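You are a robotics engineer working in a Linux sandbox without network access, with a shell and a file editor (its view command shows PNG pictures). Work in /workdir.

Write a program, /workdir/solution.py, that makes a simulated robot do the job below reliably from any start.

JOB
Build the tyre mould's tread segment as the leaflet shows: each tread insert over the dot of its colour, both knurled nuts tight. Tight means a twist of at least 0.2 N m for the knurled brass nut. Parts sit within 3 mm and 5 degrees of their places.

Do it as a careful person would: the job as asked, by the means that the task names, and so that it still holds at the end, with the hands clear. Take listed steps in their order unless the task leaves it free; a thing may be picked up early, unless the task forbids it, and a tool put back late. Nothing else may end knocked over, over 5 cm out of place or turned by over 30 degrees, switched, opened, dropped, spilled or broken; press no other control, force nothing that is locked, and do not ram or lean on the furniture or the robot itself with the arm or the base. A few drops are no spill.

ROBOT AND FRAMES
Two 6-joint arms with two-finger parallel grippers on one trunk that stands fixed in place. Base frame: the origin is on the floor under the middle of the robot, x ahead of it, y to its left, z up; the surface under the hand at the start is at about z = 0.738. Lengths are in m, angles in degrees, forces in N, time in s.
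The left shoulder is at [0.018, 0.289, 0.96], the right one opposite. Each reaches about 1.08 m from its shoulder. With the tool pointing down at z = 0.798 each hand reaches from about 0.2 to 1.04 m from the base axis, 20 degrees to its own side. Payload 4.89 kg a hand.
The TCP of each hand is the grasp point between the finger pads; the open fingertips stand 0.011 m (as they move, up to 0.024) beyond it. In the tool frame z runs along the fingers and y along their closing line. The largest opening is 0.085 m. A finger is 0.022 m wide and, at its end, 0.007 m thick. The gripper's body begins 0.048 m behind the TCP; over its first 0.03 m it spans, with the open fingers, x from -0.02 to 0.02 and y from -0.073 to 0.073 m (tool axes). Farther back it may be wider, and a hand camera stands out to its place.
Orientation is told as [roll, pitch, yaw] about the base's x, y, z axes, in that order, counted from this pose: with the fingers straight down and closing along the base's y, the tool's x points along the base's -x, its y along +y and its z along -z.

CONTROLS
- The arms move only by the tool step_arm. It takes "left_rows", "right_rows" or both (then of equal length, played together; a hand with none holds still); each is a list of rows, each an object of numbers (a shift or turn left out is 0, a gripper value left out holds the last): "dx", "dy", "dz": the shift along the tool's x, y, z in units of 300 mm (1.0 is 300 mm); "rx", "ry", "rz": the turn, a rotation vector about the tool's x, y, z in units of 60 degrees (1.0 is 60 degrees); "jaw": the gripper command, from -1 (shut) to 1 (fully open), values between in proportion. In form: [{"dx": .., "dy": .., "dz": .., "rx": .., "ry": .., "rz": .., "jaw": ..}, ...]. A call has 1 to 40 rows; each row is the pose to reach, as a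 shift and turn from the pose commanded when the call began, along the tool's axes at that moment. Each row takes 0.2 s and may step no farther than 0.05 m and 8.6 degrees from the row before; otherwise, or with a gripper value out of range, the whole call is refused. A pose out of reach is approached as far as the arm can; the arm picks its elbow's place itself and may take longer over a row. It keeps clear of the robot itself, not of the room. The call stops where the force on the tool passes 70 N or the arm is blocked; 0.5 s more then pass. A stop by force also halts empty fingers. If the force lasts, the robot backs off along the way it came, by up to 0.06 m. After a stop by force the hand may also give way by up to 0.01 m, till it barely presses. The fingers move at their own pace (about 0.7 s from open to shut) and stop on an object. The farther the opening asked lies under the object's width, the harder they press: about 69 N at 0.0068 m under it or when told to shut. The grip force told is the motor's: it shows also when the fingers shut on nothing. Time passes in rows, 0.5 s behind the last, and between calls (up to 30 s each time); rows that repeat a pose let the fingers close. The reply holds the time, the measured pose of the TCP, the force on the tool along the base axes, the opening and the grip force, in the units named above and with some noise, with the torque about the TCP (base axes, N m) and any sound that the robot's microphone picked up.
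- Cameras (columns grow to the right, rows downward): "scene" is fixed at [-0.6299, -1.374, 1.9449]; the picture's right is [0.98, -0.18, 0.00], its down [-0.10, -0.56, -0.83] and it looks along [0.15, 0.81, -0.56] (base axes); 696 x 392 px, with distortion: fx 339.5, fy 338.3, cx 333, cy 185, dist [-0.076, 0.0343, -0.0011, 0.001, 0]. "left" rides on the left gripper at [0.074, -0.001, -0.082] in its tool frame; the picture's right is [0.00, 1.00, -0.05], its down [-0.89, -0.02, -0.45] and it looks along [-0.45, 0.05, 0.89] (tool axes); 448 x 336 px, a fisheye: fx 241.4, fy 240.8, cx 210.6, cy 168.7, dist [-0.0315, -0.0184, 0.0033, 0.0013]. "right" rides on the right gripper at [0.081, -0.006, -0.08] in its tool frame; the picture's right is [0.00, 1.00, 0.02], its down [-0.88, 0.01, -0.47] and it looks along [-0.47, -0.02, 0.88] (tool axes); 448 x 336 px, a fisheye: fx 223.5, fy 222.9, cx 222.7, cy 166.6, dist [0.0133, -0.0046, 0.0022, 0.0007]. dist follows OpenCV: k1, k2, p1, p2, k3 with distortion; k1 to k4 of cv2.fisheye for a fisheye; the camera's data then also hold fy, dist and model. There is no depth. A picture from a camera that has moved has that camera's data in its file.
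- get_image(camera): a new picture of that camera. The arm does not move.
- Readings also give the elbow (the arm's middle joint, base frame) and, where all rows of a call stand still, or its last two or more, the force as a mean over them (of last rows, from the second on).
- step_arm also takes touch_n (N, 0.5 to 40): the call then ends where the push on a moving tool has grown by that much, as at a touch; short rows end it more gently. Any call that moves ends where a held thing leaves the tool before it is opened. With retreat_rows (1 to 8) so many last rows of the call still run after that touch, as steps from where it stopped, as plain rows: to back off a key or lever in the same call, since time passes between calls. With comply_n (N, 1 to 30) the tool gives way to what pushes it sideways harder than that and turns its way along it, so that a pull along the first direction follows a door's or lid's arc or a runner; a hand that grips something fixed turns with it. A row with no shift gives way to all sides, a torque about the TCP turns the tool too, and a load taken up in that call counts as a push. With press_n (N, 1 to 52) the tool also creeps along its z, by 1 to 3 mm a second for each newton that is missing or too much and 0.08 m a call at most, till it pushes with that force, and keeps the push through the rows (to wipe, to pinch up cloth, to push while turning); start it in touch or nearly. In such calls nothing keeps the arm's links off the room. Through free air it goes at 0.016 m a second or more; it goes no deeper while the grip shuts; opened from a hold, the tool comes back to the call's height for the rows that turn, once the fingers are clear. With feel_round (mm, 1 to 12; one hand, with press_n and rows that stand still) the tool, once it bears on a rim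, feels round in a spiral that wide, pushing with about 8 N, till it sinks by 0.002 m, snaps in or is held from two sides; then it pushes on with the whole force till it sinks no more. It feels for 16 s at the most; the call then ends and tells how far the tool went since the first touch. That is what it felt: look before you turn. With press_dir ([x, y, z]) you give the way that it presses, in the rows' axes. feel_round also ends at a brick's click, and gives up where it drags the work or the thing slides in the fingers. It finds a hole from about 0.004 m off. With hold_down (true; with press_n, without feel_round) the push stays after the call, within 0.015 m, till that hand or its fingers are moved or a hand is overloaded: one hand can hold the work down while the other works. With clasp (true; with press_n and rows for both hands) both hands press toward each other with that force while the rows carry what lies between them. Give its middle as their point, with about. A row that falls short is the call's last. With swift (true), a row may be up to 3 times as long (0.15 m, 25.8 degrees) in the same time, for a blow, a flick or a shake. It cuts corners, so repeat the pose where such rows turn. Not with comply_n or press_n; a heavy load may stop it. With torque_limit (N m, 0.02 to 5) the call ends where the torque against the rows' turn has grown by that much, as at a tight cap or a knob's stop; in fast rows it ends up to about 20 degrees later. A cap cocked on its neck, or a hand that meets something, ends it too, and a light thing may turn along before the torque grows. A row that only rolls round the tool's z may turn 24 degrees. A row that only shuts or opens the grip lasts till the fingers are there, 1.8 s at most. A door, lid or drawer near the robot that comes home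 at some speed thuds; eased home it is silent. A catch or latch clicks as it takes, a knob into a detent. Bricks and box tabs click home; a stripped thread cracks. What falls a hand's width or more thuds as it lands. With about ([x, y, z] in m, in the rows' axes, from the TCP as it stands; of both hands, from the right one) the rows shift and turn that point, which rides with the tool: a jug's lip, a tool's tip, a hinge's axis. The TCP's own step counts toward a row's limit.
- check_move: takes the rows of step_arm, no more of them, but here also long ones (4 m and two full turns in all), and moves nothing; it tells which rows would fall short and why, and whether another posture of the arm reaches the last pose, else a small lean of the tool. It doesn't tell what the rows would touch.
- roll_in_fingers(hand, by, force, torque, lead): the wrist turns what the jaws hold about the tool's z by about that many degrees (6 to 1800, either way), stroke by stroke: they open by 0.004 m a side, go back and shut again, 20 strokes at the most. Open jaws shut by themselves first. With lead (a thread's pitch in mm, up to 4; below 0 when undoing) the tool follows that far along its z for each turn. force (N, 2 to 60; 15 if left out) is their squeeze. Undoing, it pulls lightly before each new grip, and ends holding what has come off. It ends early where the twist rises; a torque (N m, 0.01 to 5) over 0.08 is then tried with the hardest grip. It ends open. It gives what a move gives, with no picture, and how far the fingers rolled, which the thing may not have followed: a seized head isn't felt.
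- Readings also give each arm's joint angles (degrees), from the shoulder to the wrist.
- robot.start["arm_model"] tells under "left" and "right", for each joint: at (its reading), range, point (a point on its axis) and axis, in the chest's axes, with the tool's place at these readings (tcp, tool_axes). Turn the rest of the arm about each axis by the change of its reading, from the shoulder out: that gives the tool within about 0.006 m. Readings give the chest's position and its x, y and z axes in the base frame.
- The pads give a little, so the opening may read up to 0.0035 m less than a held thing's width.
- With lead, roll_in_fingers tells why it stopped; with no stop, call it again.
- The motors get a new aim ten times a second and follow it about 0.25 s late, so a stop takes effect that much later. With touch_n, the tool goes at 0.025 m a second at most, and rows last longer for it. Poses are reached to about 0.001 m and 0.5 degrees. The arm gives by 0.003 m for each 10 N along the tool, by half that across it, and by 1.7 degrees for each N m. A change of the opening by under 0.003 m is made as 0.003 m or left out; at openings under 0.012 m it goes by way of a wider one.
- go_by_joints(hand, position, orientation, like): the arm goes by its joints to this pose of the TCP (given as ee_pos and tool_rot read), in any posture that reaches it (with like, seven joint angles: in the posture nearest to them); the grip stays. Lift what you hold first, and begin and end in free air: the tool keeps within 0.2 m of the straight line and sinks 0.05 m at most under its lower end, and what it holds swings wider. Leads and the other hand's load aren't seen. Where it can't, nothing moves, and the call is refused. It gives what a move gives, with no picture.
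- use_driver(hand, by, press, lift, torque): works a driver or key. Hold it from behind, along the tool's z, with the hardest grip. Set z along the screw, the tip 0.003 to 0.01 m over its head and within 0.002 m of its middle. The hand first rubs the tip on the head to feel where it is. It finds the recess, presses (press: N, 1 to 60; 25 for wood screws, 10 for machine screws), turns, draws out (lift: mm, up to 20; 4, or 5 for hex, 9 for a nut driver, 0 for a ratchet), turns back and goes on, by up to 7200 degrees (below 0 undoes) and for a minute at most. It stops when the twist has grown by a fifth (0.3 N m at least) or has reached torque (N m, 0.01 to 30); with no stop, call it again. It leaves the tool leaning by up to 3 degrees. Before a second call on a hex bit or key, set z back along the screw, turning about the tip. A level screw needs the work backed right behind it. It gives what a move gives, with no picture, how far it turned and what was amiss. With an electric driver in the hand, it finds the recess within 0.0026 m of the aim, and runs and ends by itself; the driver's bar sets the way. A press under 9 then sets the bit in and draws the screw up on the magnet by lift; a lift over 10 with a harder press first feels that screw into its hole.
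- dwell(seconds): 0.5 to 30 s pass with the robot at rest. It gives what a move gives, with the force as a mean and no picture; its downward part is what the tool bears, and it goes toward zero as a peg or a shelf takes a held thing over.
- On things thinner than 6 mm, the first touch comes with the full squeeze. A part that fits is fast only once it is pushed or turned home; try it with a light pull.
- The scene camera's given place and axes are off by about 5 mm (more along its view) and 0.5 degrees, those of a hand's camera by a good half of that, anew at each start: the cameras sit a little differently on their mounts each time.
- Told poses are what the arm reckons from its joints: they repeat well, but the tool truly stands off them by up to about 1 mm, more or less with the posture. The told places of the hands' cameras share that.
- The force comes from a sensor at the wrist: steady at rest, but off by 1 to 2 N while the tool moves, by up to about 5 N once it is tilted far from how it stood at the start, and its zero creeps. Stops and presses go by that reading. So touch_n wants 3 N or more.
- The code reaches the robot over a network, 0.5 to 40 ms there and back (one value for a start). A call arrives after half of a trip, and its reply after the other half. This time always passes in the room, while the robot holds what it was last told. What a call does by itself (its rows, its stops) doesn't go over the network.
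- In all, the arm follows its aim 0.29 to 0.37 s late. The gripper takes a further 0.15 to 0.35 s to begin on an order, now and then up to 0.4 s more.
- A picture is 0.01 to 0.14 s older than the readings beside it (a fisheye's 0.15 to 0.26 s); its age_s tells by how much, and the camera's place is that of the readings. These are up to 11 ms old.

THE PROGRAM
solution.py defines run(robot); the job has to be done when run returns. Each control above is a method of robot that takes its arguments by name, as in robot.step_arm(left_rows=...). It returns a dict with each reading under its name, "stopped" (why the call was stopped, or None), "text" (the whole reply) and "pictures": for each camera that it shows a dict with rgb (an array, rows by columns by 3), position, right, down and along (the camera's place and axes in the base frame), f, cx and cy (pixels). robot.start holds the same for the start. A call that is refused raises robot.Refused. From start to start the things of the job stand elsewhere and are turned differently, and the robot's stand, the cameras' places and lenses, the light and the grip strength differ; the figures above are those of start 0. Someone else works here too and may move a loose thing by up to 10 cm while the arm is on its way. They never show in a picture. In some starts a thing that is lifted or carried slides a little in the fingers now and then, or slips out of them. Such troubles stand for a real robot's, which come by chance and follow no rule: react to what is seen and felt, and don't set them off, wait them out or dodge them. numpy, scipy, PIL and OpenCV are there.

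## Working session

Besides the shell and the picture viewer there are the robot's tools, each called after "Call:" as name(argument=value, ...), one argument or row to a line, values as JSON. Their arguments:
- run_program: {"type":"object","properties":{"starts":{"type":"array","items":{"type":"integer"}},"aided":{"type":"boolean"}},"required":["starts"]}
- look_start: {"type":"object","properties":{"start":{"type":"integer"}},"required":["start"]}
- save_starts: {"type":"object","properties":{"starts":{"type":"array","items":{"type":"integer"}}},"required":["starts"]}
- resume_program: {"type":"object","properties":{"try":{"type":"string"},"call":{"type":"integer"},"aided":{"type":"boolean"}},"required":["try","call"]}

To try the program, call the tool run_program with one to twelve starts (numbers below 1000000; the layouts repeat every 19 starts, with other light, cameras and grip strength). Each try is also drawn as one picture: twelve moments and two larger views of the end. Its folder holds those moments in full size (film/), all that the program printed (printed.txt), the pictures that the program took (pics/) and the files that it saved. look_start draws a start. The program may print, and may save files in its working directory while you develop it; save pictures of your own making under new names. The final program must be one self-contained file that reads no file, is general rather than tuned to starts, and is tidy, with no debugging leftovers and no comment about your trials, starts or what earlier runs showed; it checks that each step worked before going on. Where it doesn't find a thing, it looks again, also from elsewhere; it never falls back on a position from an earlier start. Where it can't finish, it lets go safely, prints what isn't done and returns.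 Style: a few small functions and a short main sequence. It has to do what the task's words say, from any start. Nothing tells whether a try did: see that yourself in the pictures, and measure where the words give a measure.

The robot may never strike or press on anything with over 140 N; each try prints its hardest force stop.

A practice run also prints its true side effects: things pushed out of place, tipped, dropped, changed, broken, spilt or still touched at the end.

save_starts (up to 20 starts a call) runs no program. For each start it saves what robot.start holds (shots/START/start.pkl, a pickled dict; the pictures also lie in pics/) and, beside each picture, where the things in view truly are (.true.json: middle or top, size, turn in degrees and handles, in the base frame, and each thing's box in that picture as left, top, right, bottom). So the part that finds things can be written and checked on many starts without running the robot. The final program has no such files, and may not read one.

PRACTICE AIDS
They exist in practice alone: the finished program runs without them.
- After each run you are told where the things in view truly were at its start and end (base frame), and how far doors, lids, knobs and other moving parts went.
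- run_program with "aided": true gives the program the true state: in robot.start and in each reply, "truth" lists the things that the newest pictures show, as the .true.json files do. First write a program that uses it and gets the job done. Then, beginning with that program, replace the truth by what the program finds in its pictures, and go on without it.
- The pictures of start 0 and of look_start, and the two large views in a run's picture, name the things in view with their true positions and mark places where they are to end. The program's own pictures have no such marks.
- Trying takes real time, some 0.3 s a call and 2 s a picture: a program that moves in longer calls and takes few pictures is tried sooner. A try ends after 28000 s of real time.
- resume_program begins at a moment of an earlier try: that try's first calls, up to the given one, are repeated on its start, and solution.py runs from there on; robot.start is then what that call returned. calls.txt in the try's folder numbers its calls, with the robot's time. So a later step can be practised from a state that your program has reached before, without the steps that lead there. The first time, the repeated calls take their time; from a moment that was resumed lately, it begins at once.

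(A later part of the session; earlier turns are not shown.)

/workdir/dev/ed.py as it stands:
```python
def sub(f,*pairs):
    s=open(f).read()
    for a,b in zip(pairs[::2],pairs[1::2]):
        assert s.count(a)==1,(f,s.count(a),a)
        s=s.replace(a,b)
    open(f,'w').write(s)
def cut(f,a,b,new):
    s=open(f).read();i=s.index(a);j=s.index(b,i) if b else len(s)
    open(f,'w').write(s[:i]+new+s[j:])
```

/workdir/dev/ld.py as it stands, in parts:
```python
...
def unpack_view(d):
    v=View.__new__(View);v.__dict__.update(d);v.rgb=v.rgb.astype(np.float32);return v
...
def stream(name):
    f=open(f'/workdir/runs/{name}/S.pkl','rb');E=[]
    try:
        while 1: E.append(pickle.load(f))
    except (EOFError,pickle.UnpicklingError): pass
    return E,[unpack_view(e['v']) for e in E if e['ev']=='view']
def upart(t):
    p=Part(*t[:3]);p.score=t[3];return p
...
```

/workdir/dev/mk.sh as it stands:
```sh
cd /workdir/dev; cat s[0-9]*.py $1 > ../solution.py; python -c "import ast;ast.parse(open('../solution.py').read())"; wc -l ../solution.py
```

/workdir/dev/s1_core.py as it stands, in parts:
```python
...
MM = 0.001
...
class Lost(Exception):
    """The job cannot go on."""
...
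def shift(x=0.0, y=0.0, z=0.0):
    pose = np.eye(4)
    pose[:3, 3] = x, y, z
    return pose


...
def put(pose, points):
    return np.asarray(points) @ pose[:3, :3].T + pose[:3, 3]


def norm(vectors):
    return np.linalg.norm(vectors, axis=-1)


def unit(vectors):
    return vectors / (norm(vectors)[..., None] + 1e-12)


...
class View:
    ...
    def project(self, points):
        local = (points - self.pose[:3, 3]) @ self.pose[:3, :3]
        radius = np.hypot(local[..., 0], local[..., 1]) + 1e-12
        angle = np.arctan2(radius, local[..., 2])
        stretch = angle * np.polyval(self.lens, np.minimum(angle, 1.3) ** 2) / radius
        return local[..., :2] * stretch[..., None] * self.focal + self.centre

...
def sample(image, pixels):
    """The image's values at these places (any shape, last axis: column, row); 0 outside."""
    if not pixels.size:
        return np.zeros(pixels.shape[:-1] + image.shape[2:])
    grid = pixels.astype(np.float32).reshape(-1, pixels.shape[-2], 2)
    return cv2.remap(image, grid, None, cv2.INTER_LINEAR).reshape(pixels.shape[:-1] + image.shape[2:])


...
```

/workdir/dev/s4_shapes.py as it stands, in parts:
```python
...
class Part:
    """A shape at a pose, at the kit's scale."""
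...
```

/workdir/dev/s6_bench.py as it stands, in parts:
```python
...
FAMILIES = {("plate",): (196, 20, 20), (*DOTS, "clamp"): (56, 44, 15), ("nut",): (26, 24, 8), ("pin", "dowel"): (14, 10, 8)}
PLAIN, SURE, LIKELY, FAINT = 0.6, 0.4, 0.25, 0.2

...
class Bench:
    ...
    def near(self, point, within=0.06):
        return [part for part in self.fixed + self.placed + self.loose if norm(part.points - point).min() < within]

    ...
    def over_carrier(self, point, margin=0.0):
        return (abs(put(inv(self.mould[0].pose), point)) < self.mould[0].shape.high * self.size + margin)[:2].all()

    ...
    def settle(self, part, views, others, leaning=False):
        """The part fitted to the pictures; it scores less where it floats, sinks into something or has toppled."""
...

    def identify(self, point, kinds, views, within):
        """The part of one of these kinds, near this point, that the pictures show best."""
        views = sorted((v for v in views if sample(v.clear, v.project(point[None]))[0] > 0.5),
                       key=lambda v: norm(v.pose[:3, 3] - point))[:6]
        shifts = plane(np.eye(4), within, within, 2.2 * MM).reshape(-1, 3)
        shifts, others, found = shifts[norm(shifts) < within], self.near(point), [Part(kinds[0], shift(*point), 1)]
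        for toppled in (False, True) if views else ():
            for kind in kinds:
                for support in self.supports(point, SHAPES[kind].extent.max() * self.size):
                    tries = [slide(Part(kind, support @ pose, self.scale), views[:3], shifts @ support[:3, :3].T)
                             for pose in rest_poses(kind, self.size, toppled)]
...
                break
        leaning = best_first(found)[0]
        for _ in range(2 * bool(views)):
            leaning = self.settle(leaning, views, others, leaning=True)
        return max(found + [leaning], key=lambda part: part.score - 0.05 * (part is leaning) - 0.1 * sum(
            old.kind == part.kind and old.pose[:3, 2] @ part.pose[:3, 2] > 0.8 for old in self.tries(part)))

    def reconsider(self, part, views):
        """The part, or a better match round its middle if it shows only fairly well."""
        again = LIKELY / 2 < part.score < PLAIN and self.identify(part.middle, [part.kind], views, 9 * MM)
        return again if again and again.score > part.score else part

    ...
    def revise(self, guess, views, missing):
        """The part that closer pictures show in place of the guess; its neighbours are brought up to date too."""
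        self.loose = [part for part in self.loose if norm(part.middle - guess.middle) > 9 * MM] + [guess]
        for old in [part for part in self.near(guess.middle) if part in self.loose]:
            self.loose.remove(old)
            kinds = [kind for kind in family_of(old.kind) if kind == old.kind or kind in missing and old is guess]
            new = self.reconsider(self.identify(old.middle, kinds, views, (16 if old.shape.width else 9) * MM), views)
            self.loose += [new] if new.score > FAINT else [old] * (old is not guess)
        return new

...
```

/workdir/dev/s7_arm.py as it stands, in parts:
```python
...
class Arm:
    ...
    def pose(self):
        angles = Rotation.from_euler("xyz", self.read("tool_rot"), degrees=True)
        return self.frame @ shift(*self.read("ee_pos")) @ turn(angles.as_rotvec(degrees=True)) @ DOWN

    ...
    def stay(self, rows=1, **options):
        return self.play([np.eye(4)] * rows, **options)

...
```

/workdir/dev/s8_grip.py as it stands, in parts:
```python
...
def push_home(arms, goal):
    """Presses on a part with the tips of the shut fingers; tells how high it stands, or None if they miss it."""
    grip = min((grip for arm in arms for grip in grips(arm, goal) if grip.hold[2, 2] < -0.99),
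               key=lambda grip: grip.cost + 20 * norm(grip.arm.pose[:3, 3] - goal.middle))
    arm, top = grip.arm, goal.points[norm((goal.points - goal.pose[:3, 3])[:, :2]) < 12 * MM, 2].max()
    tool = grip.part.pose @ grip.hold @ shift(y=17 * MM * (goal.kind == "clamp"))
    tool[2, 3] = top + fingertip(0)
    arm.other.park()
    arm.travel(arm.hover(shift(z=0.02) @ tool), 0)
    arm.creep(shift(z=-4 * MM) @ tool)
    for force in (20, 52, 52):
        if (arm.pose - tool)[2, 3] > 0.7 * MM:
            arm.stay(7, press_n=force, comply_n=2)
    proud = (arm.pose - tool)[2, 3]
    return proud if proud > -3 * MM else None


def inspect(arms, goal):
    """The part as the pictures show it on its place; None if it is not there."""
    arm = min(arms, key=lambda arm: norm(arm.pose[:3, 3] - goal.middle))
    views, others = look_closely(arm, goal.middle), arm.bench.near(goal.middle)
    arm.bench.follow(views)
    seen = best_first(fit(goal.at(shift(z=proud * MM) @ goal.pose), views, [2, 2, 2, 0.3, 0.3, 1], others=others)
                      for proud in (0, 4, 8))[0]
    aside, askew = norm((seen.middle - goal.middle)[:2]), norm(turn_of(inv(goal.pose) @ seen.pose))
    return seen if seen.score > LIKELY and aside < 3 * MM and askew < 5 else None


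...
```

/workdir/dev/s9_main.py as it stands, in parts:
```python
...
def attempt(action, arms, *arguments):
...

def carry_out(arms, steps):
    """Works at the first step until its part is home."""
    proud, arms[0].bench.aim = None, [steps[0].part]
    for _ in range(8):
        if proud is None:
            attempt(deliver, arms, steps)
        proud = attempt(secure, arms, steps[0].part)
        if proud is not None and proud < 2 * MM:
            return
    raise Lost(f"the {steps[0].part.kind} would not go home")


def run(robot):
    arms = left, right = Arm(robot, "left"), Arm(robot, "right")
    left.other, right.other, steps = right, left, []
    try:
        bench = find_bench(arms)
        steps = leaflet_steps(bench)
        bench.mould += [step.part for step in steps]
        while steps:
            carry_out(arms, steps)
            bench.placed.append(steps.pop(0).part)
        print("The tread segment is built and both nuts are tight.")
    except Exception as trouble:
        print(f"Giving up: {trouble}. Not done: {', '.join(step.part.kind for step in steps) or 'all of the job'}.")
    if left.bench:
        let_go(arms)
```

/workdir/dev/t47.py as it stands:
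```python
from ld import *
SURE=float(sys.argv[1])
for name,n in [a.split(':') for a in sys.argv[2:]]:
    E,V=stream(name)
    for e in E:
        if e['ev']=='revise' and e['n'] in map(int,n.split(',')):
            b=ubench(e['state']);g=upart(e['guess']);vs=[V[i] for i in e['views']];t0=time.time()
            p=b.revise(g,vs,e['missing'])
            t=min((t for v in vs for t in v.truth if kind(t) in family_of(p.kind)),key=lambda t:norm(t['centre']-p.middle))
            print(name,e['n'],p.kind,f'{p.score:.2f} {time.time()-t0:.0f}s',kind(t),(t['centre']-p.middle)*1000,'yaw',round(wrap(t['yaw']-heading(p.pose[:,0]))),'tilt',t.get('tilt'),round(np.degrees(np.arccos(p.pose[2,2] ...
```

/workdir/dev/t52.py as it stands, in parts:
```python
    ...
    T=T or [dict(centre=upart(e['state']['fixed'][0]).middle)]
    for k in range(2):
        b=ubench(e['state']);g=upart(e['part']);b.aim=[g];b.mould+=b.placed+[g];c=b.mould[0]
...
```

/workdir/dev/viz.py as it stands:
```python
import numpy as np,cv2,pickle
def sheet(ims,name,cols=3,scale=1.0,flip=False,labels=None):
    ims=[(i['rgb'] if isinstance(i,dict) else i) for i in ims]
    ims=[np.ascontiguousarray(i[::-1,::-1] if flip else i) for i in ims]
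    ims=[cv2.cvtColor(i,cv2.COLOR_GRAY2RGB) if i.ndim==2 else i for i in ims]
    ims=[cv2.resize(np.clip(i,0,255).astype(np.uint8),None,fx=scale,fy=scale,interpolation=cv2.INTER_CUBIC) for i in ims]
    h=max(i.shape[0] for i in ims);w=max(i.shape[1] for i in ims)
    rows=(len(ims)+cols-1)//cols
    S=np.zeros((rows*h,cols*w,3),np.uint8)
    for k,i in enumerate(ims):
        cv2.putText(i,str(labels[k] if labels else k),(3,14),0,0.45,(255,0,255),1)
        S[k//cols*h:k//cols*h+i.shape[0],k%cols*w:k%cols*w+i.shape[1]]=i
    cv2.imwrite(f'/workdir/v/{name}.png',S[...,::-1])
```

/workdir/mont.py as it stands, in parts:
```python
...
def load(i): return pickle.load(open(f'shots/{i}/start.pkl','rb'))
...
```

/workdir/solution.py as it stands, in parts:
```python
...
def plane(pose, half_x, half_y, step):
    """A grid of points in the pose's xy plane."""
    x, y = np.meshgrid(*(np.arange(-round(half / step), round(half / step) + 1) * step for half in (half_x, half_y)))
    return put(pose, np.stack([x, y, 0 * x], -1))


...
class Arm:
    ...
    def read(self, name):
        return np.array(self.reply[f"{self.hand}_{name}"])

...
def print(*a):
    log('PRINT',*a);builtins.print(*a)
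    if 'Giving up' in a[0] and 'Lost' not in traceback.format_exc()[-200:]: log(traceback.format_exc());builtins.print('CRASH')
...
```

```bash
cd /workdir/dev; python - <<'E'
from ed import *
sub('s8_grip.py','''    for force in (20, 52, 52):
        if (arm.pose - tool)[2, 3] > 0.7 * MM:
            arm.stay(7, press_n=force, comply_n=2)''','''    for force, rows in ((20, 7), (40, 10), (52, 16)):
        if (arm.pose - tool)[2, 3] > 0.8 * MM:
            arm.stay(rows, press_n=force, comply_n=2)''','seen.score > LIKELY and aside','seen.score > FAIR and aside')
sub('s6_bench.py','PLAIN, SURE, LIKELY, FAINT = 0.6, 0.4, 0.25, 0.2','PLAIN, SURE, FAIR, LIKELY, FAINT = 0.6, 0.4, 0.34, 0.25, 0.2',
'''            new = self.reconsider(self.identify(old.middle, kinds, views, (16 if old.shape.width else 9) * MM), views)
''','''            new = self.reconsider(self.identify(old.middle, kinds, views, (16 if old.shape.width else 9) * MM, [old]), views)
''','def identify(self, point, kinds, views, within):','def identify(self, point, kinds, views, within, guesses=()):',
'''        for toppled in (False, True) if views else ():
''','''        if not views:
            return Part(kinds[0], shift(*point), self.scale)
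        found = [self.settle(guess, views, others) for guess in guesses if self.over_carrier(point)]
        for toppled in (False, True):
''','''shifts, others, found = shifts[norm(shifts) < within], self.near(point), [Part(kinds[0], shift(*point), 1)]''','''shifts, others = shifts[norm(shifts) < within], self.near(point)''',
'range(2 * bool(views))','range(2)')
cut('s9_main.py','def carry_out','def run(','''def carry_out(arms, steps):
    """Works at the first step until its part is home; after every other failure all parts are sought anew."""
    proud, bench = None, arms[0].bench
    bench.aim = [steps[0].part]
    for failures in range(8):
        if proud is None:
            bench.loose = [] if failures in (2, 4, 6) else bench.loose
            attempt(deliver, arms, steps)
        proud = attempt(secure, arms, steps[0].part)
        if proud is not None and proud < 2 * MM:
            return
    raise Lost(f"the {steps[0].part.kind} would not go home")


''')
E
python t47.py 0.4 017_start116:638 015_start18:627,705,777; sed -n '/def identify/,/def reconsider/p' s6_bench.py; grep -h "inspect pin.* 0.30" ../runs/01*/log.txt -l; grep -h -E "fallen" -A1 ../runs/01[67]*/log.txt | sed 's/  */ /g; s/np.float64//; s/array//' | cut -c1-130 | grep -v '^--'
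```

```text
017_start116 638 clamp 0.49 2s clamp [-0.26 -0.32 -0.18] yaw 2 tilt 92 92
015_start18 627 pin 0.24 1s pin [ 0.4  -0.87  1.04] yaw 88 tilt 93 97
015_start18 705 pin 0.34 1s pin [ 0.43 -0.73  0.7 ] yaw 91 tilt 93 99
015_start18 777 pin 0.25 1s pin [ 0.17 -1.08  1.28] yaw 89 tilt 93 97
    def identify(self, point, kinds, views, within, guesses=()):
        """The part of one of these kinds, near this point, that the pictures show best."""
        views = sorted((v for v in views if sample(v.clear, v.project(point[None]))[0] > 0.5),
                       key=lambda v: norm(v.pose[:3, 3] - point))[:6]
        shifts = plane(np.eye(4), within, within, 2.2 * MM).reshape(-1, 3)
        shifts, others = shifts[norm(shifts) < within], self.near(point)
        if not views:
            return Part(kinds[0], shift(*point), self.scale)
        found = [self.settle(guess, views, others) for guess in guesses if self.over_carrier(point)]
        for toppled in (False, True):
            for kind in kinds:
                for support in self.supports(point, SHAPES[kind].extent.max() * self.size):
                    tries = [slide(Part(kind, support @ pose, self.scale), views[:3], shifts @ support[:3, :3].T)
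                             for pose in rest_poses(kind, self.size, toppled)]
                    found += [self.settle(part, views, others) for part in best_first(tries)[:3]]
            if best_first(found)[0].score > PLAIN and SHAPES[kinds[0]].width:
                break
        leaning = best_first(found)[0]
        for _ in range(2):
            leaning = self.settle(leaning, views, others, leaning=True)
        return max(found + [leaning], key=lambda part: part.score - 0.05 * (part is leaning) - 0.1 * sum(
            old.kind == part.kind and old.pose[:3, 2] @ part.pose[:3, 2] > 0.8 for old in self.tries(part)))

    def reconsider(self, part, views):
../runs/015_start18/log.txt
[506 863s] fallen pin 29s []
[513 902s] revise dowel 0.67 -> dowel 0.63 3 at [ 231.5 -189.1 -19.8] T:[ 0.5 0.2 -0.4] y0 t0/0
[396 729s] fallen pin 38s []
[403 770s] revise pin 0.44 -> pin 0.58 3 at [ 298.1 -198.4 -20.4] T:[-1. -1.3 0.8] y0 t0/0
[462 852s] fallen pin 36s []
[469 892s] revise dowel 0.56 -> dowel 0.51 3 at [314.8 156.4 -19.9] T:[-0.2 0.4 1.3] y0 t0/0
[632 1149s] fallen clamp 126s [((0.51), ([-30.9, -13.1, 50.8]), 'T:[-0.4 -0.3 -0.5] y3 t92/92')]
[638 1187s] revise clamp 0.51 -> clamp 0.29 3 at [-30. -13.6 58.8] T:[ 0.1 0.8 -8.6] y-176 t92/91
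[322 578s] fallen white 103s [((0.41), ([35.7, -1. , 42.7]), 'T:[0.1 1. 1.4] y0 t8/8')]
[329 619s] revise white 0.41 -> white 0.45 3 at [35.7 -0.6 42.5] T:[-0.3 1. 1.6] y0 t8/8
[140 244s] fallen red 108s [((0.56), ([-92.5, -18.5, 22.2]), 'T:[0.5 0.6 1.2] y1 t17/17')]
[147 285s] revise red 0.56 -> red 0.55 3 at [-92.7 -18.2 22.2] T:[0.3 0.3 1.3] y1 t17/16
[640 1191s] fallen dowel 35s [((0.21), ([ 86.6, -12.3, 34.1]), 'T:[-55.4 134. -32.9] y0 t0/88')]
[647 1233s] revise dowel 0.21 -> dowel 0.10 3 at [ 96.7 -13.5 33.4] T:[ 36.4 51.1 -32.2] y0 t1/88
[825 1475s] fallen nut 44s [((0.64), ([-106.9, -2.6, 52.3]), 'T:[ 0.4 -0.2 1.2] y0 t43/38')]
[832 1516s] revise nut 0.64 -> nut 0.67 3 at [-107.3 -2.2 52.5] T:[-0.1 -0.6 1. ] y0 t43/40
```

```bash
cd /workdir/dev; python - <<'E'
from ed import *
sub('s6_bench.py','''        shifts = plane(np.eye(4), within, within, 2.2 * MM).reshape(-1, 3)
        shifts, others = shifts[norm(shifts) < within], self.near(point)
        if not views:
            return Part(kinds[0], shift(*point), self.scale)
''','''        if not views:
            return Part(kinds[0], shift(*point), self.scale)
        shifts = plane(np.eye(4), within, within, 2.2 * MM).reshape(-1, 3)
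        shifts, others = shifts[norm(shifts) < within], self.near(point)
''')
E
bash mk.sh; ls ../runs/017_start116; python - <<'E'
import ast,re,collections
src=open('/workdir/solution.py').read();T=ast.parse(src)
names=collections.Counter(re.findall(r'\w+',re.sub(r'""".*?"""','',src,flags=re.S)))
for n in ast.walk(T):
    if isinstance(n,(ast.FunctionDef,ast.ClassDef)) and names[n.name]<2: print('unused',n.name)
    if isinstance(n,ast.Name) and isinstance(n.ctx,ast.Store) and names[n.id]<2: print('unused',n.id)
    if isinstance(n,ast.Attribute) and isinstance(n.ctx,ast.Store) and len(re.findall(r'\.'+n.attr+r'\b',src))<2: print('unused attr',n.attr)
    if isinstance(n,ast.FunctionDef):
        loads={m.id for m in ast.walk(n) if isinstance(m,ast.Name) and isinstance(m.ctx,ast.Load)}
        for a in [a.arg for a in n.args.args]+[m.id for m in ast.walk(n) if isinstance(m,ast.Name) and isinstance(m.ctx,ast.Store)]:
            if a not in loads and a not in('_','self'): print('unused local',n.name,a)
        if n.end_lineno-n.lineno>20: print('long',n.name,n.end_lineno-n.lineno)
L=src.split('\n')
for i,l in enumerate(L):
    if len(l)>120: print(i+1,len(l),l.strip()[:150])
print([m.start() for m in re.finditer(r'\n\n\n\n',src)])
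E
```

```text
1302 ../solution.py
S.pkl
calls.txt
film
film.png
log.txt
pics
printed.txt
solution.py
long calibrate 21
long holds 22
unused run
unused local outline screens
long identify 21
136 123 unlike = np.min([norm(logs - np.median(ground, 0)) for ground in grounds if len(ground)] + [0 * self.clear + 9], 0)
514 124 FAMILIES = {("plate",): (196, 20, 20), (*DOTS, "clamp"): (56, 44, 15), ("nut",): (26, 24, 8), ("pin", "dowel"): (14, 10, 8)}
543 125 - 0.9 * np.maximum(mean_over(image, length + 16, width, yaw), mean_over(image, length, width + 16, yaw))
552 124 tips = [90 * Y] + [180 * Y] * (kind != "dowel") + [-90 * Y, 90 * X, -90 * X] * bool(shape.width) if toppled else [0 * Y]
597 121 whole, shifts = Assembly(carrier, edges, carrier.pose), plane(np.eye(4), 16 * MM, 16 * MM, 2 * MM).reshape(-1, 3)
647 124 part.score -= 0.03 * max(abs(gap) / MM - 2, 0) + 0.02 * (1 - part.pose[2, 2]) + 0.1 * self.over_carrier(part.middle)
688 133 for point in points[blobs(odd, length * MM / self.STEP, width * MM / self.STEP)][:len(wanted) + 12 + 20 * (length < 20)]:
689 123 if sum(part.kind in family and part.score - self.doubt(part) > SURE for part in self.loose) >= len(wanted):
692 123 part = self.reconsider(self.identify(point, sorted(set(wanted)), views, (0.5 * width + 5) * MM), views)
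710 125 new = self.reconsider(self.identify(old.middle, kinds, views, (16 if old.shape.width else 9) * MM, [old]), views)
852 122 while any(self.bench.gaps(self.cloud(pose, wide)).min() < 0.8 * self.MARGIN or self.posture(pose)[0] < self.FOLDED
880 123 ideal = shift(*point) @ turn(tip * outward) @ turn((spin + more) * Z) @ turn(lean * Y) @ DOWN @ inv(shift(*stance))
1023 122 part[:3, :3] = Rotation.align_vectors([-sign * Y - Z, sign * Y - Z], [first[:3, 2], second[:3, 2]])[0].as_matrix()
1033 122 """The ways to bring the part to the goal, the best first; one that has to be tipped over passes from hand to hand."""
1043 126 for way in cheapest(Way(take.cost + give.cost - least + 8 * norm(part.middle - take.arm.shoulder), goal, take, give, None)
1059 125 spots = put(bench.board.pose, [np.multiply((x, y, 0), bench.size) for x in range(-260, 261, 20) for y in (-82, -20, 40)])
1071 121 righted = part.at(part.pose @ turn(90 * X)) if part.pose[2, 2] < -0.7 else goal if part.kind == "plate" else part
[]
```

```bash
cd /workdir/dev; cat > t55.py <<'E'
from ld import *
ims=[]
for name in sys.argv[1:]:
    f=open(f'/workdir/runs/{name}/S.pkl','rb');V=[]
    while 1:
        e=pickle.load(f)
        if e['ev']=='view': V.append(unpack_view(e['v']))
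        if e['ev']=='survey': break
    L=upart(e['state']['fixed'][-1]).pose
    u,v=np.meshgrid(np.linspace(.21,-.21,330),np.linspace(1,0,240))
    P=put(L,np.stack([v*.175,u,v*.265],-1));best=np.zeros(u.shape);im=np.zeros(u.shape+(3,))
    for w in V:
        px=w.project(P);q=sample(w.clear,px)/norm(P-w.pose[:3,3])**2*np.maximum(unit(w.pose[:3,3]-P)@(L[:3,:3]@unit(np.array([-.265,0,.175]))),0)
        m=q>best;im[m]=sample(w.rgb,px)[m];best=np.maximum(best,q)
    ims.append(im.astype(np.uint8))
sheet(ims,'a',4)
E
python t55.py 016_start100 016_start102 016_start104 016_start107 016_start109 017_start114 017_start116 017_start132
```

```text
(no output)
```

View /workdir/v/a.png

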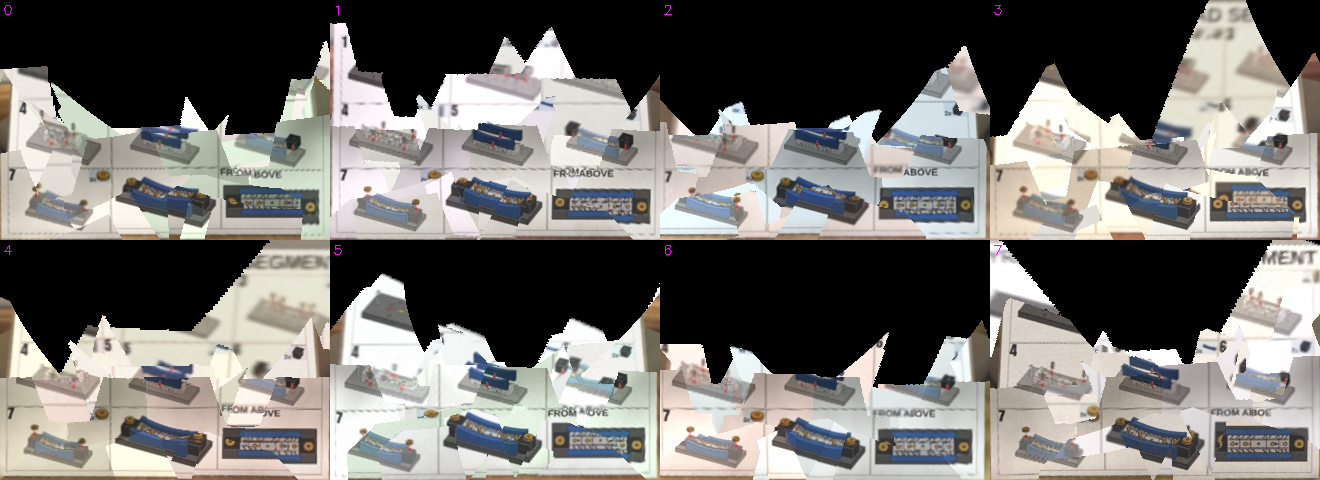

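```bash
cd /workdir/dev && ls && cat mk.sh && wc -l s*.py ../solution.py && awk 'length > 120 {print FILENAME": "FNR": "length}' s[0-9]_*.py
```

```text
all.sh
bak3
bak4
base.py
calls.py
data
ed.py
fin.py
ld.py
lg.sh
mk.sh
mkx.py
ortho.py
pics.py
prep.py
s1_core.py
s3_base.py
s4_shapes.py
s5_fit.py
s6_bench.py
s7_arm.py
s8_grip.py
s9_main.py
seats.py
t1.py
t10.py
t11.py
t12.py
t13.py
t14.py
t15.py
t16.py
t17.py
t18.py
t19.py
t2.py
t20.py
t21.py
t22.py
t23.py
t24.py
t25.py
t26.py
t27.py
t28.py
t29.py
t3.py
t30.py
t31.py
t32.py
t33.py
t34.py
t35.py
t36.py
t37.py
t38.py
t39.py
t4.py
t40.py
t41.py
t42.py
t43.py
t44.py
t45.py
t46.py
t47.py
t48.py
t49.py
t5.py
t50.py
t51.py
t52.py
t53.py
t54.py
t55.py
t6.py
t7.py
t8.py
t9.py
trk.py
viz.py
x_asm.py
x_both.py
x_collect.py
x_common.py
x_drop.py
x_log.py
x_show.py
cd /workdir/dev; cat s[0-9]*.py $1 > ../solution.py; python -c "import ast;ast.parse(open('../solution.py').read())"; wc -l ../solution.py
   179 s1_core.py
    81 s3_base.py
   159 s4_shapes.py
    92 s5_fit.py
   215 s6_bench.py
   228 s7_arm.py
   266 s8_grip.py
    82 s9_main.py
    15 seats.py
  1302 ../solution.py
  2619 total
s1_core.py: 136: 123
s6_bench.py: 3: 124
s6_bench.py: 32: 125
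s6_bench.py: 41: 124
s6_bench.py: 86: 121
s6_bench.py: 136: 124
s6_bench.py: 177: 133
s6_bench.py: 178: 123
s6_bench.py: 181: 123
s6_bench.py: 199: 125
s7_arm.py: 126: 122
s7_arm.py: 154: 123
s8_grip.py: 69: 122
s8_grip.py: 79: 122
s8_grip.py: 89: 126
s8_grip.py: 105: 125
s8_grip.py: 117: 121
```

```bash
cd /workdir && sed -n 1,420p solution.py
```

```text
"""Builds the tyre mould's tread segment: inserts, pins, dowels, shoulder plates, clamps, nuts."""
import collections
import contextlib
import functools
import itertools

import cv2
import numpy as np
from scipy import ndimage
from scipy.optimize import least_squares
from scipy.spatial import ConvexHull
from scipy.spatial.transform import Rotation

MM = 0.001
X, Y, Z = np.eye(3)


class Failed(Exception):
    """A step did not work."""


class Lost(Exception):
    """The job cannot go on."""


# ---------------------------------------------------------------- poses (4 x 4) and pictures

def shift(x=0.0, y=0.0, z=0.0):
    pose = np.eye(4)
    pose[:3, 3] = x, y, z
    return pose


def turn(degrees):
    """The pose that turns by this rotation vector."""
    pose = np.eye(4)
    pose[:3, :3] = cv2.Rodrigues(np.radians(np.asarray(degrees, float)))[0]
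    return pose


def turn_of(pose):
    return Rotation.from_matrix(pose[:3, :3]).as_rotvec(degrees=True)


def put(pose, points):
    return np.asarray(points) @ pose[:3, :3].T + pose[:3, 3]


def norm(vectors):
    return np.linalg.norm(vectors, axis=-1)


def unit(vectors):
    return vectors / (norm(vectors)[..., None] + 1e-12)


def wrap(degrees):
    return (degrees + 180) % 360 - 180


def heading(vector):
    return np.degrees(np.arctan2(vector[1], vector[0]))


def swing(start, end):
    """The shortest rotation vector that takes one direction to another."""
    axis = np.cross(start, end) + 1e-8 * Y
    return unit(axis) * np.degrees(np.arctan2(norm(axis), np.dot(start, end)))


inv = np.linalg.inv
DOWN = turn(180 * Y)


class View:
    """A fisheye picture, with the pose and the opening that the hand had."""

    def __init__(self, picture, tool, opening, frame, mount):
        self.rgb = picture["rgb"].astype(np.float32)
        self.focal = np.array([picture["f"], picture["fy"]])
        self.centre = np.array([picture["cx"], picture["cy"]])
        self.lens = np.append(np.asarray(picture["dist"])[::-1], 1.0)
        self.told = shift(*picture["position"])
        self.told[:3, :3] = np.transpose([picture[axis] for axis in ("right", "down", "along")])
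        self.tool, self.opening, self.pose = tool, opening, frame @ self.told @ mount

    def project(self, points):
        local = (points - self.pose[:3, 3]) @ self.pose[:3, :3]
        radius = np.hypot(local[..., 0], local[..., 1]) + 1e-12
        angle = np.arctan2(radius, local[..., 2])
        stretch = angle * np.polyval(self.lens, np.minimum(angle, 1.3) ** 2) / radius
        return local[..., :2] * stretch[..., None] * self.focal + self.centre

    def clear(self):
        """1 where the picture shows the room, 0 on the gripper and outside the lens."""
        mask = cv2.dilate((self.rgb.max(-1) > 6).astype(np.uint8), np.ones((3, 3)))
        mask[np.hypot(*((np.indices(mask.shape)[::-1].T - self.centre) / self.focal).T) < 0.85] = 1
        return self.blank(mask, [put(self.tool, skin(*block, 10 * MM)) for block in gripper_blocks(self.opening)[:7]])

    def blank(self, mask, clouds):
        """The mask with 0 on and just around these clouds of points."""
        mask = mask.astype(np.float32)
        for points in clouds:
            cv2.fillConvexPoly(mask, cv2.convexHull(self.project(points).round().astype(np.int32)), 0)
        return cv2.erode(mask, np.ones((5, 5)), borderValue=0)

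    def vivid(self):
        """The picture smoothed, with its colours weighted over its shading."""
        return cv2.GaussianBlur(2 * self.rgb - self.rgb.mean(-1, keepdims=True), (0, 0), 0.7)

    def faint(self):
        """The change of colour from pixel to pixel that begins to count as an edge."""
        return 3 + 0.06 * cv2.GaussianBlur(self.rgb.mean(-1), (0, 0), 4)

    def edges(self):
        """For each pixel, its edge's strength (0 to 1) times the cosine and sine of twice its direction."""
        down, right = np.gradient(self.vivid, axis=(0, 1))
        xx, yy, xy = ((a * b).sum(-1) for a, b in ((right, right), (down, down), (right, down)))
        return np.dstack([xx - yy, 2 * xy]) * (self.clear / (xx + yy + self.faint ** 2))[..., None]

    def wide_edges(self):
        return cv2.GaussianBlur(self.edges, (0, 0), 1.3)

    def odd(self):
        """How unlike both the wooden top and the green felt each pixel is (0 to 1)."""
        logs = np.log(cv2.GaussianBlur(self.rgb, (0, 0), 0.8) + 15)
        r, g, b = logs[self.clear > 0].T
        logs = 4.5 * logs - 3.5 * logs.mean(-1, keepdims=True)
        grounds = [logs[self.clear > 0][shown] for shown in ((r > g) & (r > b + 0.2), (g > r + 0.1) & (g > b - 0.1))]
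        unlike = np.min([norm(logs - np.median(ground, 0)) for ground in grounds if len(ground)] + [0 * self.clear + 9], 0)
        return unlike ** 2 / (unlike ** 2 + 0.7 ** 2)


def sample(image, pixels):
    """The image's values at these places (any shape, last axis: column, row); 0 outside."""
    if not pixels.size:
        return np.zeros(pixels.shape[:-1] + image.shape[2:])
    grid = pixels.astype(np.float32).reshape(-1, pixels.shape[-2], 2)
    return cv2.remap(image, grid, None, cv2.INTER_LINEAR).reshape(pixels.shape[:-1] + image.shape[2:])


def plane(pose, half_x, half_y, step):
    """A grid of points in the pose's xy plane."""
    x, y = np.meshgrid(*(np.arange(-round(half / step), round(half / step) + 1) * step for half in (half_x, half_y)))
    return put(pose, np.stack([x, y, 0 * x], -1))


def skin(low, high, step):
    """Points on the faces of a box."""
    axes = [np.linspace(a, b, int(abs(b - a) / step) + 2) for a, b in zip(low, high)]
    points = np.stack(np.meshgrid(*axes), -1).reshape(-1, 3)
    return points[((points == low) | (points == high)).any(1)]


def fingertip(opening):
    """How far the fingertips stand beyond the TCP: the fingers swing on links."""
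    return np.sqrt((57.5 * MM) ** 2 - (opening / 2 - 5.7 * MM) ** 2) - 33.3 * MM


def gripper_blocks(opening):
    """Boxes, in the tool's frame, round the fingers, the palm, the body and the camera."""
    pad, tip = opening / 2 / MM, fingertip(opening) / MM
    finger = [((-11, pad, tip - 6), (11, pad + 7.5, tip)), ((-11, pad, tip - 38), (11, pad + 13, tip - 6)),
              ((-19.5, min(pad, 20), -70), (19.5, pad + 31, tip - 38))]
    palm = [((-30, -62, -105), (30, 62, -68)), ((-45, -62, -260), (45, 62, -105)), ((45, -28, -130), (110, 28, -70))]
    return np.concatenate([finger, np.multiply(finger, [1, -1, 1]), palm]) * MM


@functools.lru_cache(maxsize=64)
def gripper_cloud(opening):
    return np.vstack([skin(low, high, norm(high - low) / 8) for low, high in gripper_blocks(opening)])


# ---------------------------------------------------------------- the base plate

DOTS = {"red": -77.2, "yellow": -39.6, "green": 0.0, "blue": 41.6, "white": 79.2}


def tint(rgb, colour):
    """How strongly each pixel shows a dot's colour."""
    r, g, b = np.moveaxis(rgb, -1, 0)
    return {"red": lambda: r - np.maximum(g, b), "yellow": lambda: np.minimum(r, g) - b,
            "green": lambda: g - np.maximum(r, b), "blue": lambda: b - np.maximum(r, g),
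            "white": lambda: rgb.min(-1), "grey": lambda: 0.55 - np.ptp(rgb, axis=-1)}[colour]()


def spots(image, radius):
    """How much each round spot of this radius stands out from all that lies around it."""
    blurred = cv2.GaussianBlur(image, (0, 0), radius / 2)
    size = 2 * round(1.7 * radius) + 1
    ring = cv2.circle(np.zeros((size, size), np.uint8), (size // 2, size // 2), size // 2, 1)
    return blurred - cv2.dilate(blurred, ring)


def spot_base(view, height):
    """The base plate's rough pose from its row of dots, and how plainly the faintest dot shows."""
    step = 1.5 * MM
    grid = plane(shift(*view.pose[:2, 3], height), 0.45, 0.45, step)
    top = sample(view.rgb, view.project(grid))
    found = {colour: cv2.dilate(spots(tint(top, colour), 4), np.ones((5, 5))) for colour in DOTS}
    greens = np.argwhere(found["green"] > 8)[:, ::-1]
    best = (0, None)
    for yaw, scale in itertools.product(range(0, 360, 2), (0.88, 0.92, 0.96, 1.0, 1.04)) if len(greens) else ():
        along = turn(yaw * Z)[:2, 0] * scale * MM / step
        shown = np.array([sample(found[colour], greens + x * along) for colour, x in DOTS.items()])
        score = shown.min(0) + 0.01 * shown.mean(0)
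        column, row = greens[score.argmax()]
        best = max(best, (score.max(), shift(*grid[row, column]) @ turn(yaw * Z)), key=lambda b: b[0])
    return best


def dot_pose(base, colour, scale):
    return base @ shift(DOTS[colour] * MM * scale, -2.3 * MM * scale)


def dot_pixel(view, pose, colour, radius, within):
    """Where the picture shows the middle of a dot that lies near this pose; None if it shows none."""
    step = radius / 16
    pixels = view.project(plane(pose, within + radius, within + radius, step))
    image = tint(sample(view.rgb, pixels), colour)
    found = spots(image, 16)[16:-16, 16:-16]
    row, column = np.add(np.unravel_index(found.argmax(), found.shape), 16)
    apart = np.hypot(*(np.indices(image.shape) - np.array([row, column])[:, None, None]))
    inside, outside = np.median(image[apart < 10]), np.median(image[abs(apart - 24) < 2])
    weight = np.clip(2 * (image - outside) / (inside - outside + 1e-6) - 0.5, 0, 1) * (apart < 24)
    if found.max() < 8 or not 0.75 < weight.sum() / (np.pi * 16 ** 2) < 1.3:
        return None
    return sample(pixels.astype(np.float32), np.array([ndimage.center_of_mass(weight)[::-1]]))[0].astype(float)


def calibrate(views, base):
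    """The camera's true seat on the hand, the base plate's pose and the parts' scale, from the dots."""
    def unpack(p):
        return shift(*p[:3] * MM) @ turn(p[3:6]), base @ shift(*p[6:9] * MM) @ turn(p[9] * Z), 0.965 + p[10] / 100

    def errors(p):
        mount, pose, scale = unpack(p)
        for view in views:
            view.pose = view.told @ mount
        misses = [view.project(dot_pose(pose, colour, scale)[:3, 3]) - pixel for view, colour, pixel in seen]
        return np.hstack(misses + [0.05 * p[:6] / [3, 3, 3, 0.3, 0.3, 0.3]])

    values = np.zeros(11)
    for within in (25 * MM, 8 * MM):
        _, pose, scale = unpack(values)
        seen = [(view, colour, dot_pixel(view, dot_pose(pose, colour, scale), colour, 6 * MM * scale, within))
                for view in views for colour in DOTS]
        seen = [sight for sight in seen if sight[2] is not None]
        if len(seen) < 2 * len(DOTS):
            raise Lost("the carrier's dots did not show from close by")
        values = least_squares(errors, values, loss="soft_l1", f_scale=0.2).x
    return unpack(values)


# ---------------------------------------------------------------- the parts' shapes (mm, before scaling)

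class Shape:
    """A solid made of an outline (x, z): drawn out along y to a width or, without one, spun about z."""
    FAR = 30.0

    def __init__(self, outline, width=None, marks=(), spacing=3.0):
        outline = np.array(outline, float)
        self.width, self.corner, self.cell = width, outline.min(0) - self.FAR, max(0.5, spacing / 10)
        self.low, self.high = (np.array([x, side * (width or 2 * outline[:, 0].max()) / 2, z])
                               for side, (x, z) in ((-1, outline.min(0)), (1, outline.max(0))))
        self.middle, self.extent = (self.low + self.high) / 2, self.high - self.low
        inside = np.zeros(((np.ptp(outline, axis=0)[::-1] + 2 * self.FAR) / self.cell).astype(int), np.uint8)
        cv2.fillPoly(inside, [((outline - self.corner) / self.cell).round().astype(np.int32)], 1)
        depth = ndimage.distance_transform_edt(inside) - inside - ndimage.distance_transform_edt(1 - inside)
        self.nearness = np.maximum(depth * self.cell + self.FAR, 0).astype(np.float32)
        edges = [*self.trace(np.insert(outline, 1, 0, 1), spacing), *marks]
        self.points, self.tangents, self.faces, self.others, sharp = np.array(edges).transpose(1, 0, 2)
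        self.sharp = sharp.any(1)

    def trace(self, corners, spacing):
        """Pieces of the edges: middle, span, the normals of the two faces and whether the edge is sharp."""
        for before, start, end in zip(np.roll(corners, 1, 0), corners, np.roll(corners, -1, 0)):
            face, last = np.cross(Y, unit(end - start)), np.cross(Y, unit(start - before))
            line = pieces(start, end, spacing)
            if self.width:
                yield from ((p + side * self.width / 2, span, face, side, Z) for p, span in line for side in (Y, -Y))
                across = pieces(start - self.width / 2 * Y, start + self.width / 2 * Y, spacing)
                yield from ((p, span, face, last, Z) for p, span in across if face @ last < 0.9)
            elif start[0] > 0:
                sharp = max(abs(face[2]), abs(last[2])) > 0.99 and np.cross(last, face)[1] < 0
                for spin in (turn(a * Z)[:3, :3] for a in range(0, 360, 15)):
                    yield spin @ start, spin @ Y * start[0] * np.radians(15), spin @ face, spin @ last, Z * sharp
                for a, (p, span) in itertools.product(range(0, 360, 20), line if end[0] > 0 else ()):
                    left, spin, right = (turn((a + b) * Z)[:3, :3] for b in (-10, 0, 10))
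                    yield spin @ p, spin @ span, left @ face, right @ face, 0 * Z

    def distance(self, points):
        x, y, z = np.moveaxis(points, -1, 0)
        flat = np.stack([x if self.width else np.hypot(x, y), z], -1)
        gap = self.FAR - sample(self.nearness, (flat - self.corner) / self.cell)
        return np.maximum(gap, abs(y) - self.width / 2) if self.width else gap


def pieces(start, end, spacing):
    count = round(norm(end - start) / spacing)
    return [(start + (end - start) * (i + 0.5) / count, (end - start) / count) for i in range(count)]


def ring(centre, radius, normal=Z):
    """The edge of a hole or a dot."""
    spins = [(turn(swing(Z, normal)) @ turn(a * Z))[:3, :3] * radius for a in range(0, 360, 30)]
    return [(centre + spin @ X, spin @ Y * np.radians(30), normal, normal, Z) for spin in spins]


def spun(*half, **options):
    return Shape(list(half) + [(-r, z) for r, z in half[::-1]], **options)


def slab(length, width, height):
    return Shape([(-length / 2, -height), (length / 2, -height), (length / 2, 0), (-length / 2, 0)], width, spacing=10)


def tread(x):
    """The height of the tread's curved floor over the carrier."""
    return 20.1 + x ** 2 / 625


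def insert_shape(colour, length, ribs_from, ribs_to):
    def on_top(x, y=0, above=0.5):
        return np.array([x, y, tread(DOTS[colour] + x) + above])

    normal = unit(np.cross(on_top(1) - on_top(-1), Y))
    marks = ring(on_top(DOT_SHIFTS[colour]), 3.7, normal) + ring(on_top(0), 5.1, normal) * (colour != "green")
    ribs = [((ribs_from, 13.3), (ribs_to, 13.3))] + [((x, 16), (x + 6.5, 25)) for x in (ribs_from + 4.5, ribs_to - 10)]
    for side, rib in itertools.product((-1, 1), ribs):
        start, end = (on_top(x, side * y, 3) for x, y in rib)
        marks += [(point + flank * np.cross(Z, unit(span)), span / 2, normal, normal, Z)
                  for point, span in pieces(start, end, 5) for flank in (-1.6, 1.6)]
    marks += [piece for y in PEGS for piece in ring(y * Y, 3.2, -Z)]
    top = [on_top(x, 0, 0)[::2] for x in np.linspace(length / 2, -length / 2, 5)]
    return Shape([(-length / 2, 0), (length / 2, 0)] + top, 54, marks)


PEGS = 14, -18
DOT_SHIFTS = {"red": 12, "yellow": 10.5, "green": 0, "blue": 10.5, "white": -11.8}
SHAPES = {
    "red": insert_shape("red", 42, -10.5, 20),
    "yellow": insert_shape("yellow", 32, -15, 15),
    "green": insert_shape("green", 46, -22, 22),
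    "blue": insert_shape("blue", 36, -17, 17),
    "white": insert_shape("white", 38, -18, 8),
    "pin": spun((0.5, 0), (3, 0.7), (4.8, 3), (4.8, 16.8), (6, 17.2), (6, 26), (5.5, 27), spacing=2),
    "dowel": spun((3.5, 0), (5, 2.5), (5, 25.5), (3.5, 28), spacing=2),
    "plate": Shape([(-98, 0), (98, 0)] + [(x, 33.2 + x * x / 586) for x in np.linspace(98, -98, 13)], 18, spacing=5),
    "clamp": Shape([(-20, 0), (19.5, 0), (19.5, 44.4), (-28.5, 44.4), (-28.5, 37), (-20, 32)], 52,
                   ring(44.4 * Z, 4.4) + ring(0 * Z, 4.4, -Z)),
    "nut": spun((9, 0), (9, 4), (14.5, 4), (14.5, 14.7), marks=ring(14.7 * Z, 4.2) + ring(0 * Z, 4.2, -Z)),
    "carrier": slab(289, 110, 22), "stud": spun((4, 0), (4, 54)), "rack": slab(156, 70, 16),
    "board": slab(720, 270, 12), "table": slab(2000, 2000, 10),
    "leaflet": Shape([(0, 0), (193, 0), (175, 265)], 420, spacing=15)}
COLOURS = {**{colour: colour for colour in DOTS}, "white": "grey", "dowel": "grey", "clamp": "grey", "carrier": "grey",
           "pin": "yellow", "nut": "yellow", "plate": "blue"}


class Part:
    """A shape at a pose, at the kit's scale."""

    def __init__(self, kind, pose, scale):
        self.kind, self.pose, self.scale, self.shape, self.size = kind, pose, scale, SHAPES[kind], scale * MM
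        self.middle, self.score = put(pose, self.shape.middle * self.size), 0.0

    def at(self, pose):
        return Part(self.kind, pose, self.scale)

    def move(self, motion):
        self.pose, self.middle = motion @ self.pose, put(motion, self.middle)

    @property
    def points(self):
        return put(self.pose, self.shape.points * self.size)

    def likes(self, step=15):
        """The part in the poses that look the same."""
        spins = (0, 180) if self.kind == "plate" else (0,) if self.shape.width else range(0, 360, step)
        return [self.at(self.pose @ turn(spin * Z)) for spin in spins]

    def distance(self, points):
        return self.shape.distance(put(inv(self.pose), points) / self.size) * self.size

    def outline(self, view, screens=()):
        """Points on the edges that face the camera and are not behind the screens, and their tangents."""
        shape, camera = self.shape, view.pose[:3, 3]
        sight = unit(put(inv(self.pose), camera) - shape.points * self.size)
        one, two = (shape.faces * sight).sum(1), (shape.others * sight).sum(1)
        shown = np.where(shape.sharp, np.maximum(one, two) > 0.1, one * two < 0)
        points, tangents = self.points[shown], shape.tangents[shown] @ self.pose[:3, :3].T
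        if not screens:
            return points, tangents
        rays = points + unit(camera - points) * np.array([1, 2.5, 5, 8, 12, 17, 23, 30, 38, 48])[:, None, None] * MM
        free = np.all([part.distance(rays).min(0) > -0.4 * MM for part in screens], 0)
        return points[free], tangents[free]


class Assembly(Part):
    """The carrier and the parts on it as one body, with the edges that each view shows of them."""

    def __init__(self, carrier, edges, pose):
        super().__init__("carrier", pose, carrier.scale)
        self.carrier, self.edges, self.motion = carrier, edges, pose @ inv(carrier.pose)

    def at(self, pose):
        return Assembly(self.carrier, self.edges, pose)

    def outline(self, view, screens=()):
        points, tangents = map(np.vstack, zip(*self.edges[view]))
        return put(self.motion, points), tangents @ self.motion[:3, :3].T


# ---------------------------------------------------------------- matching shapes to pictures
```

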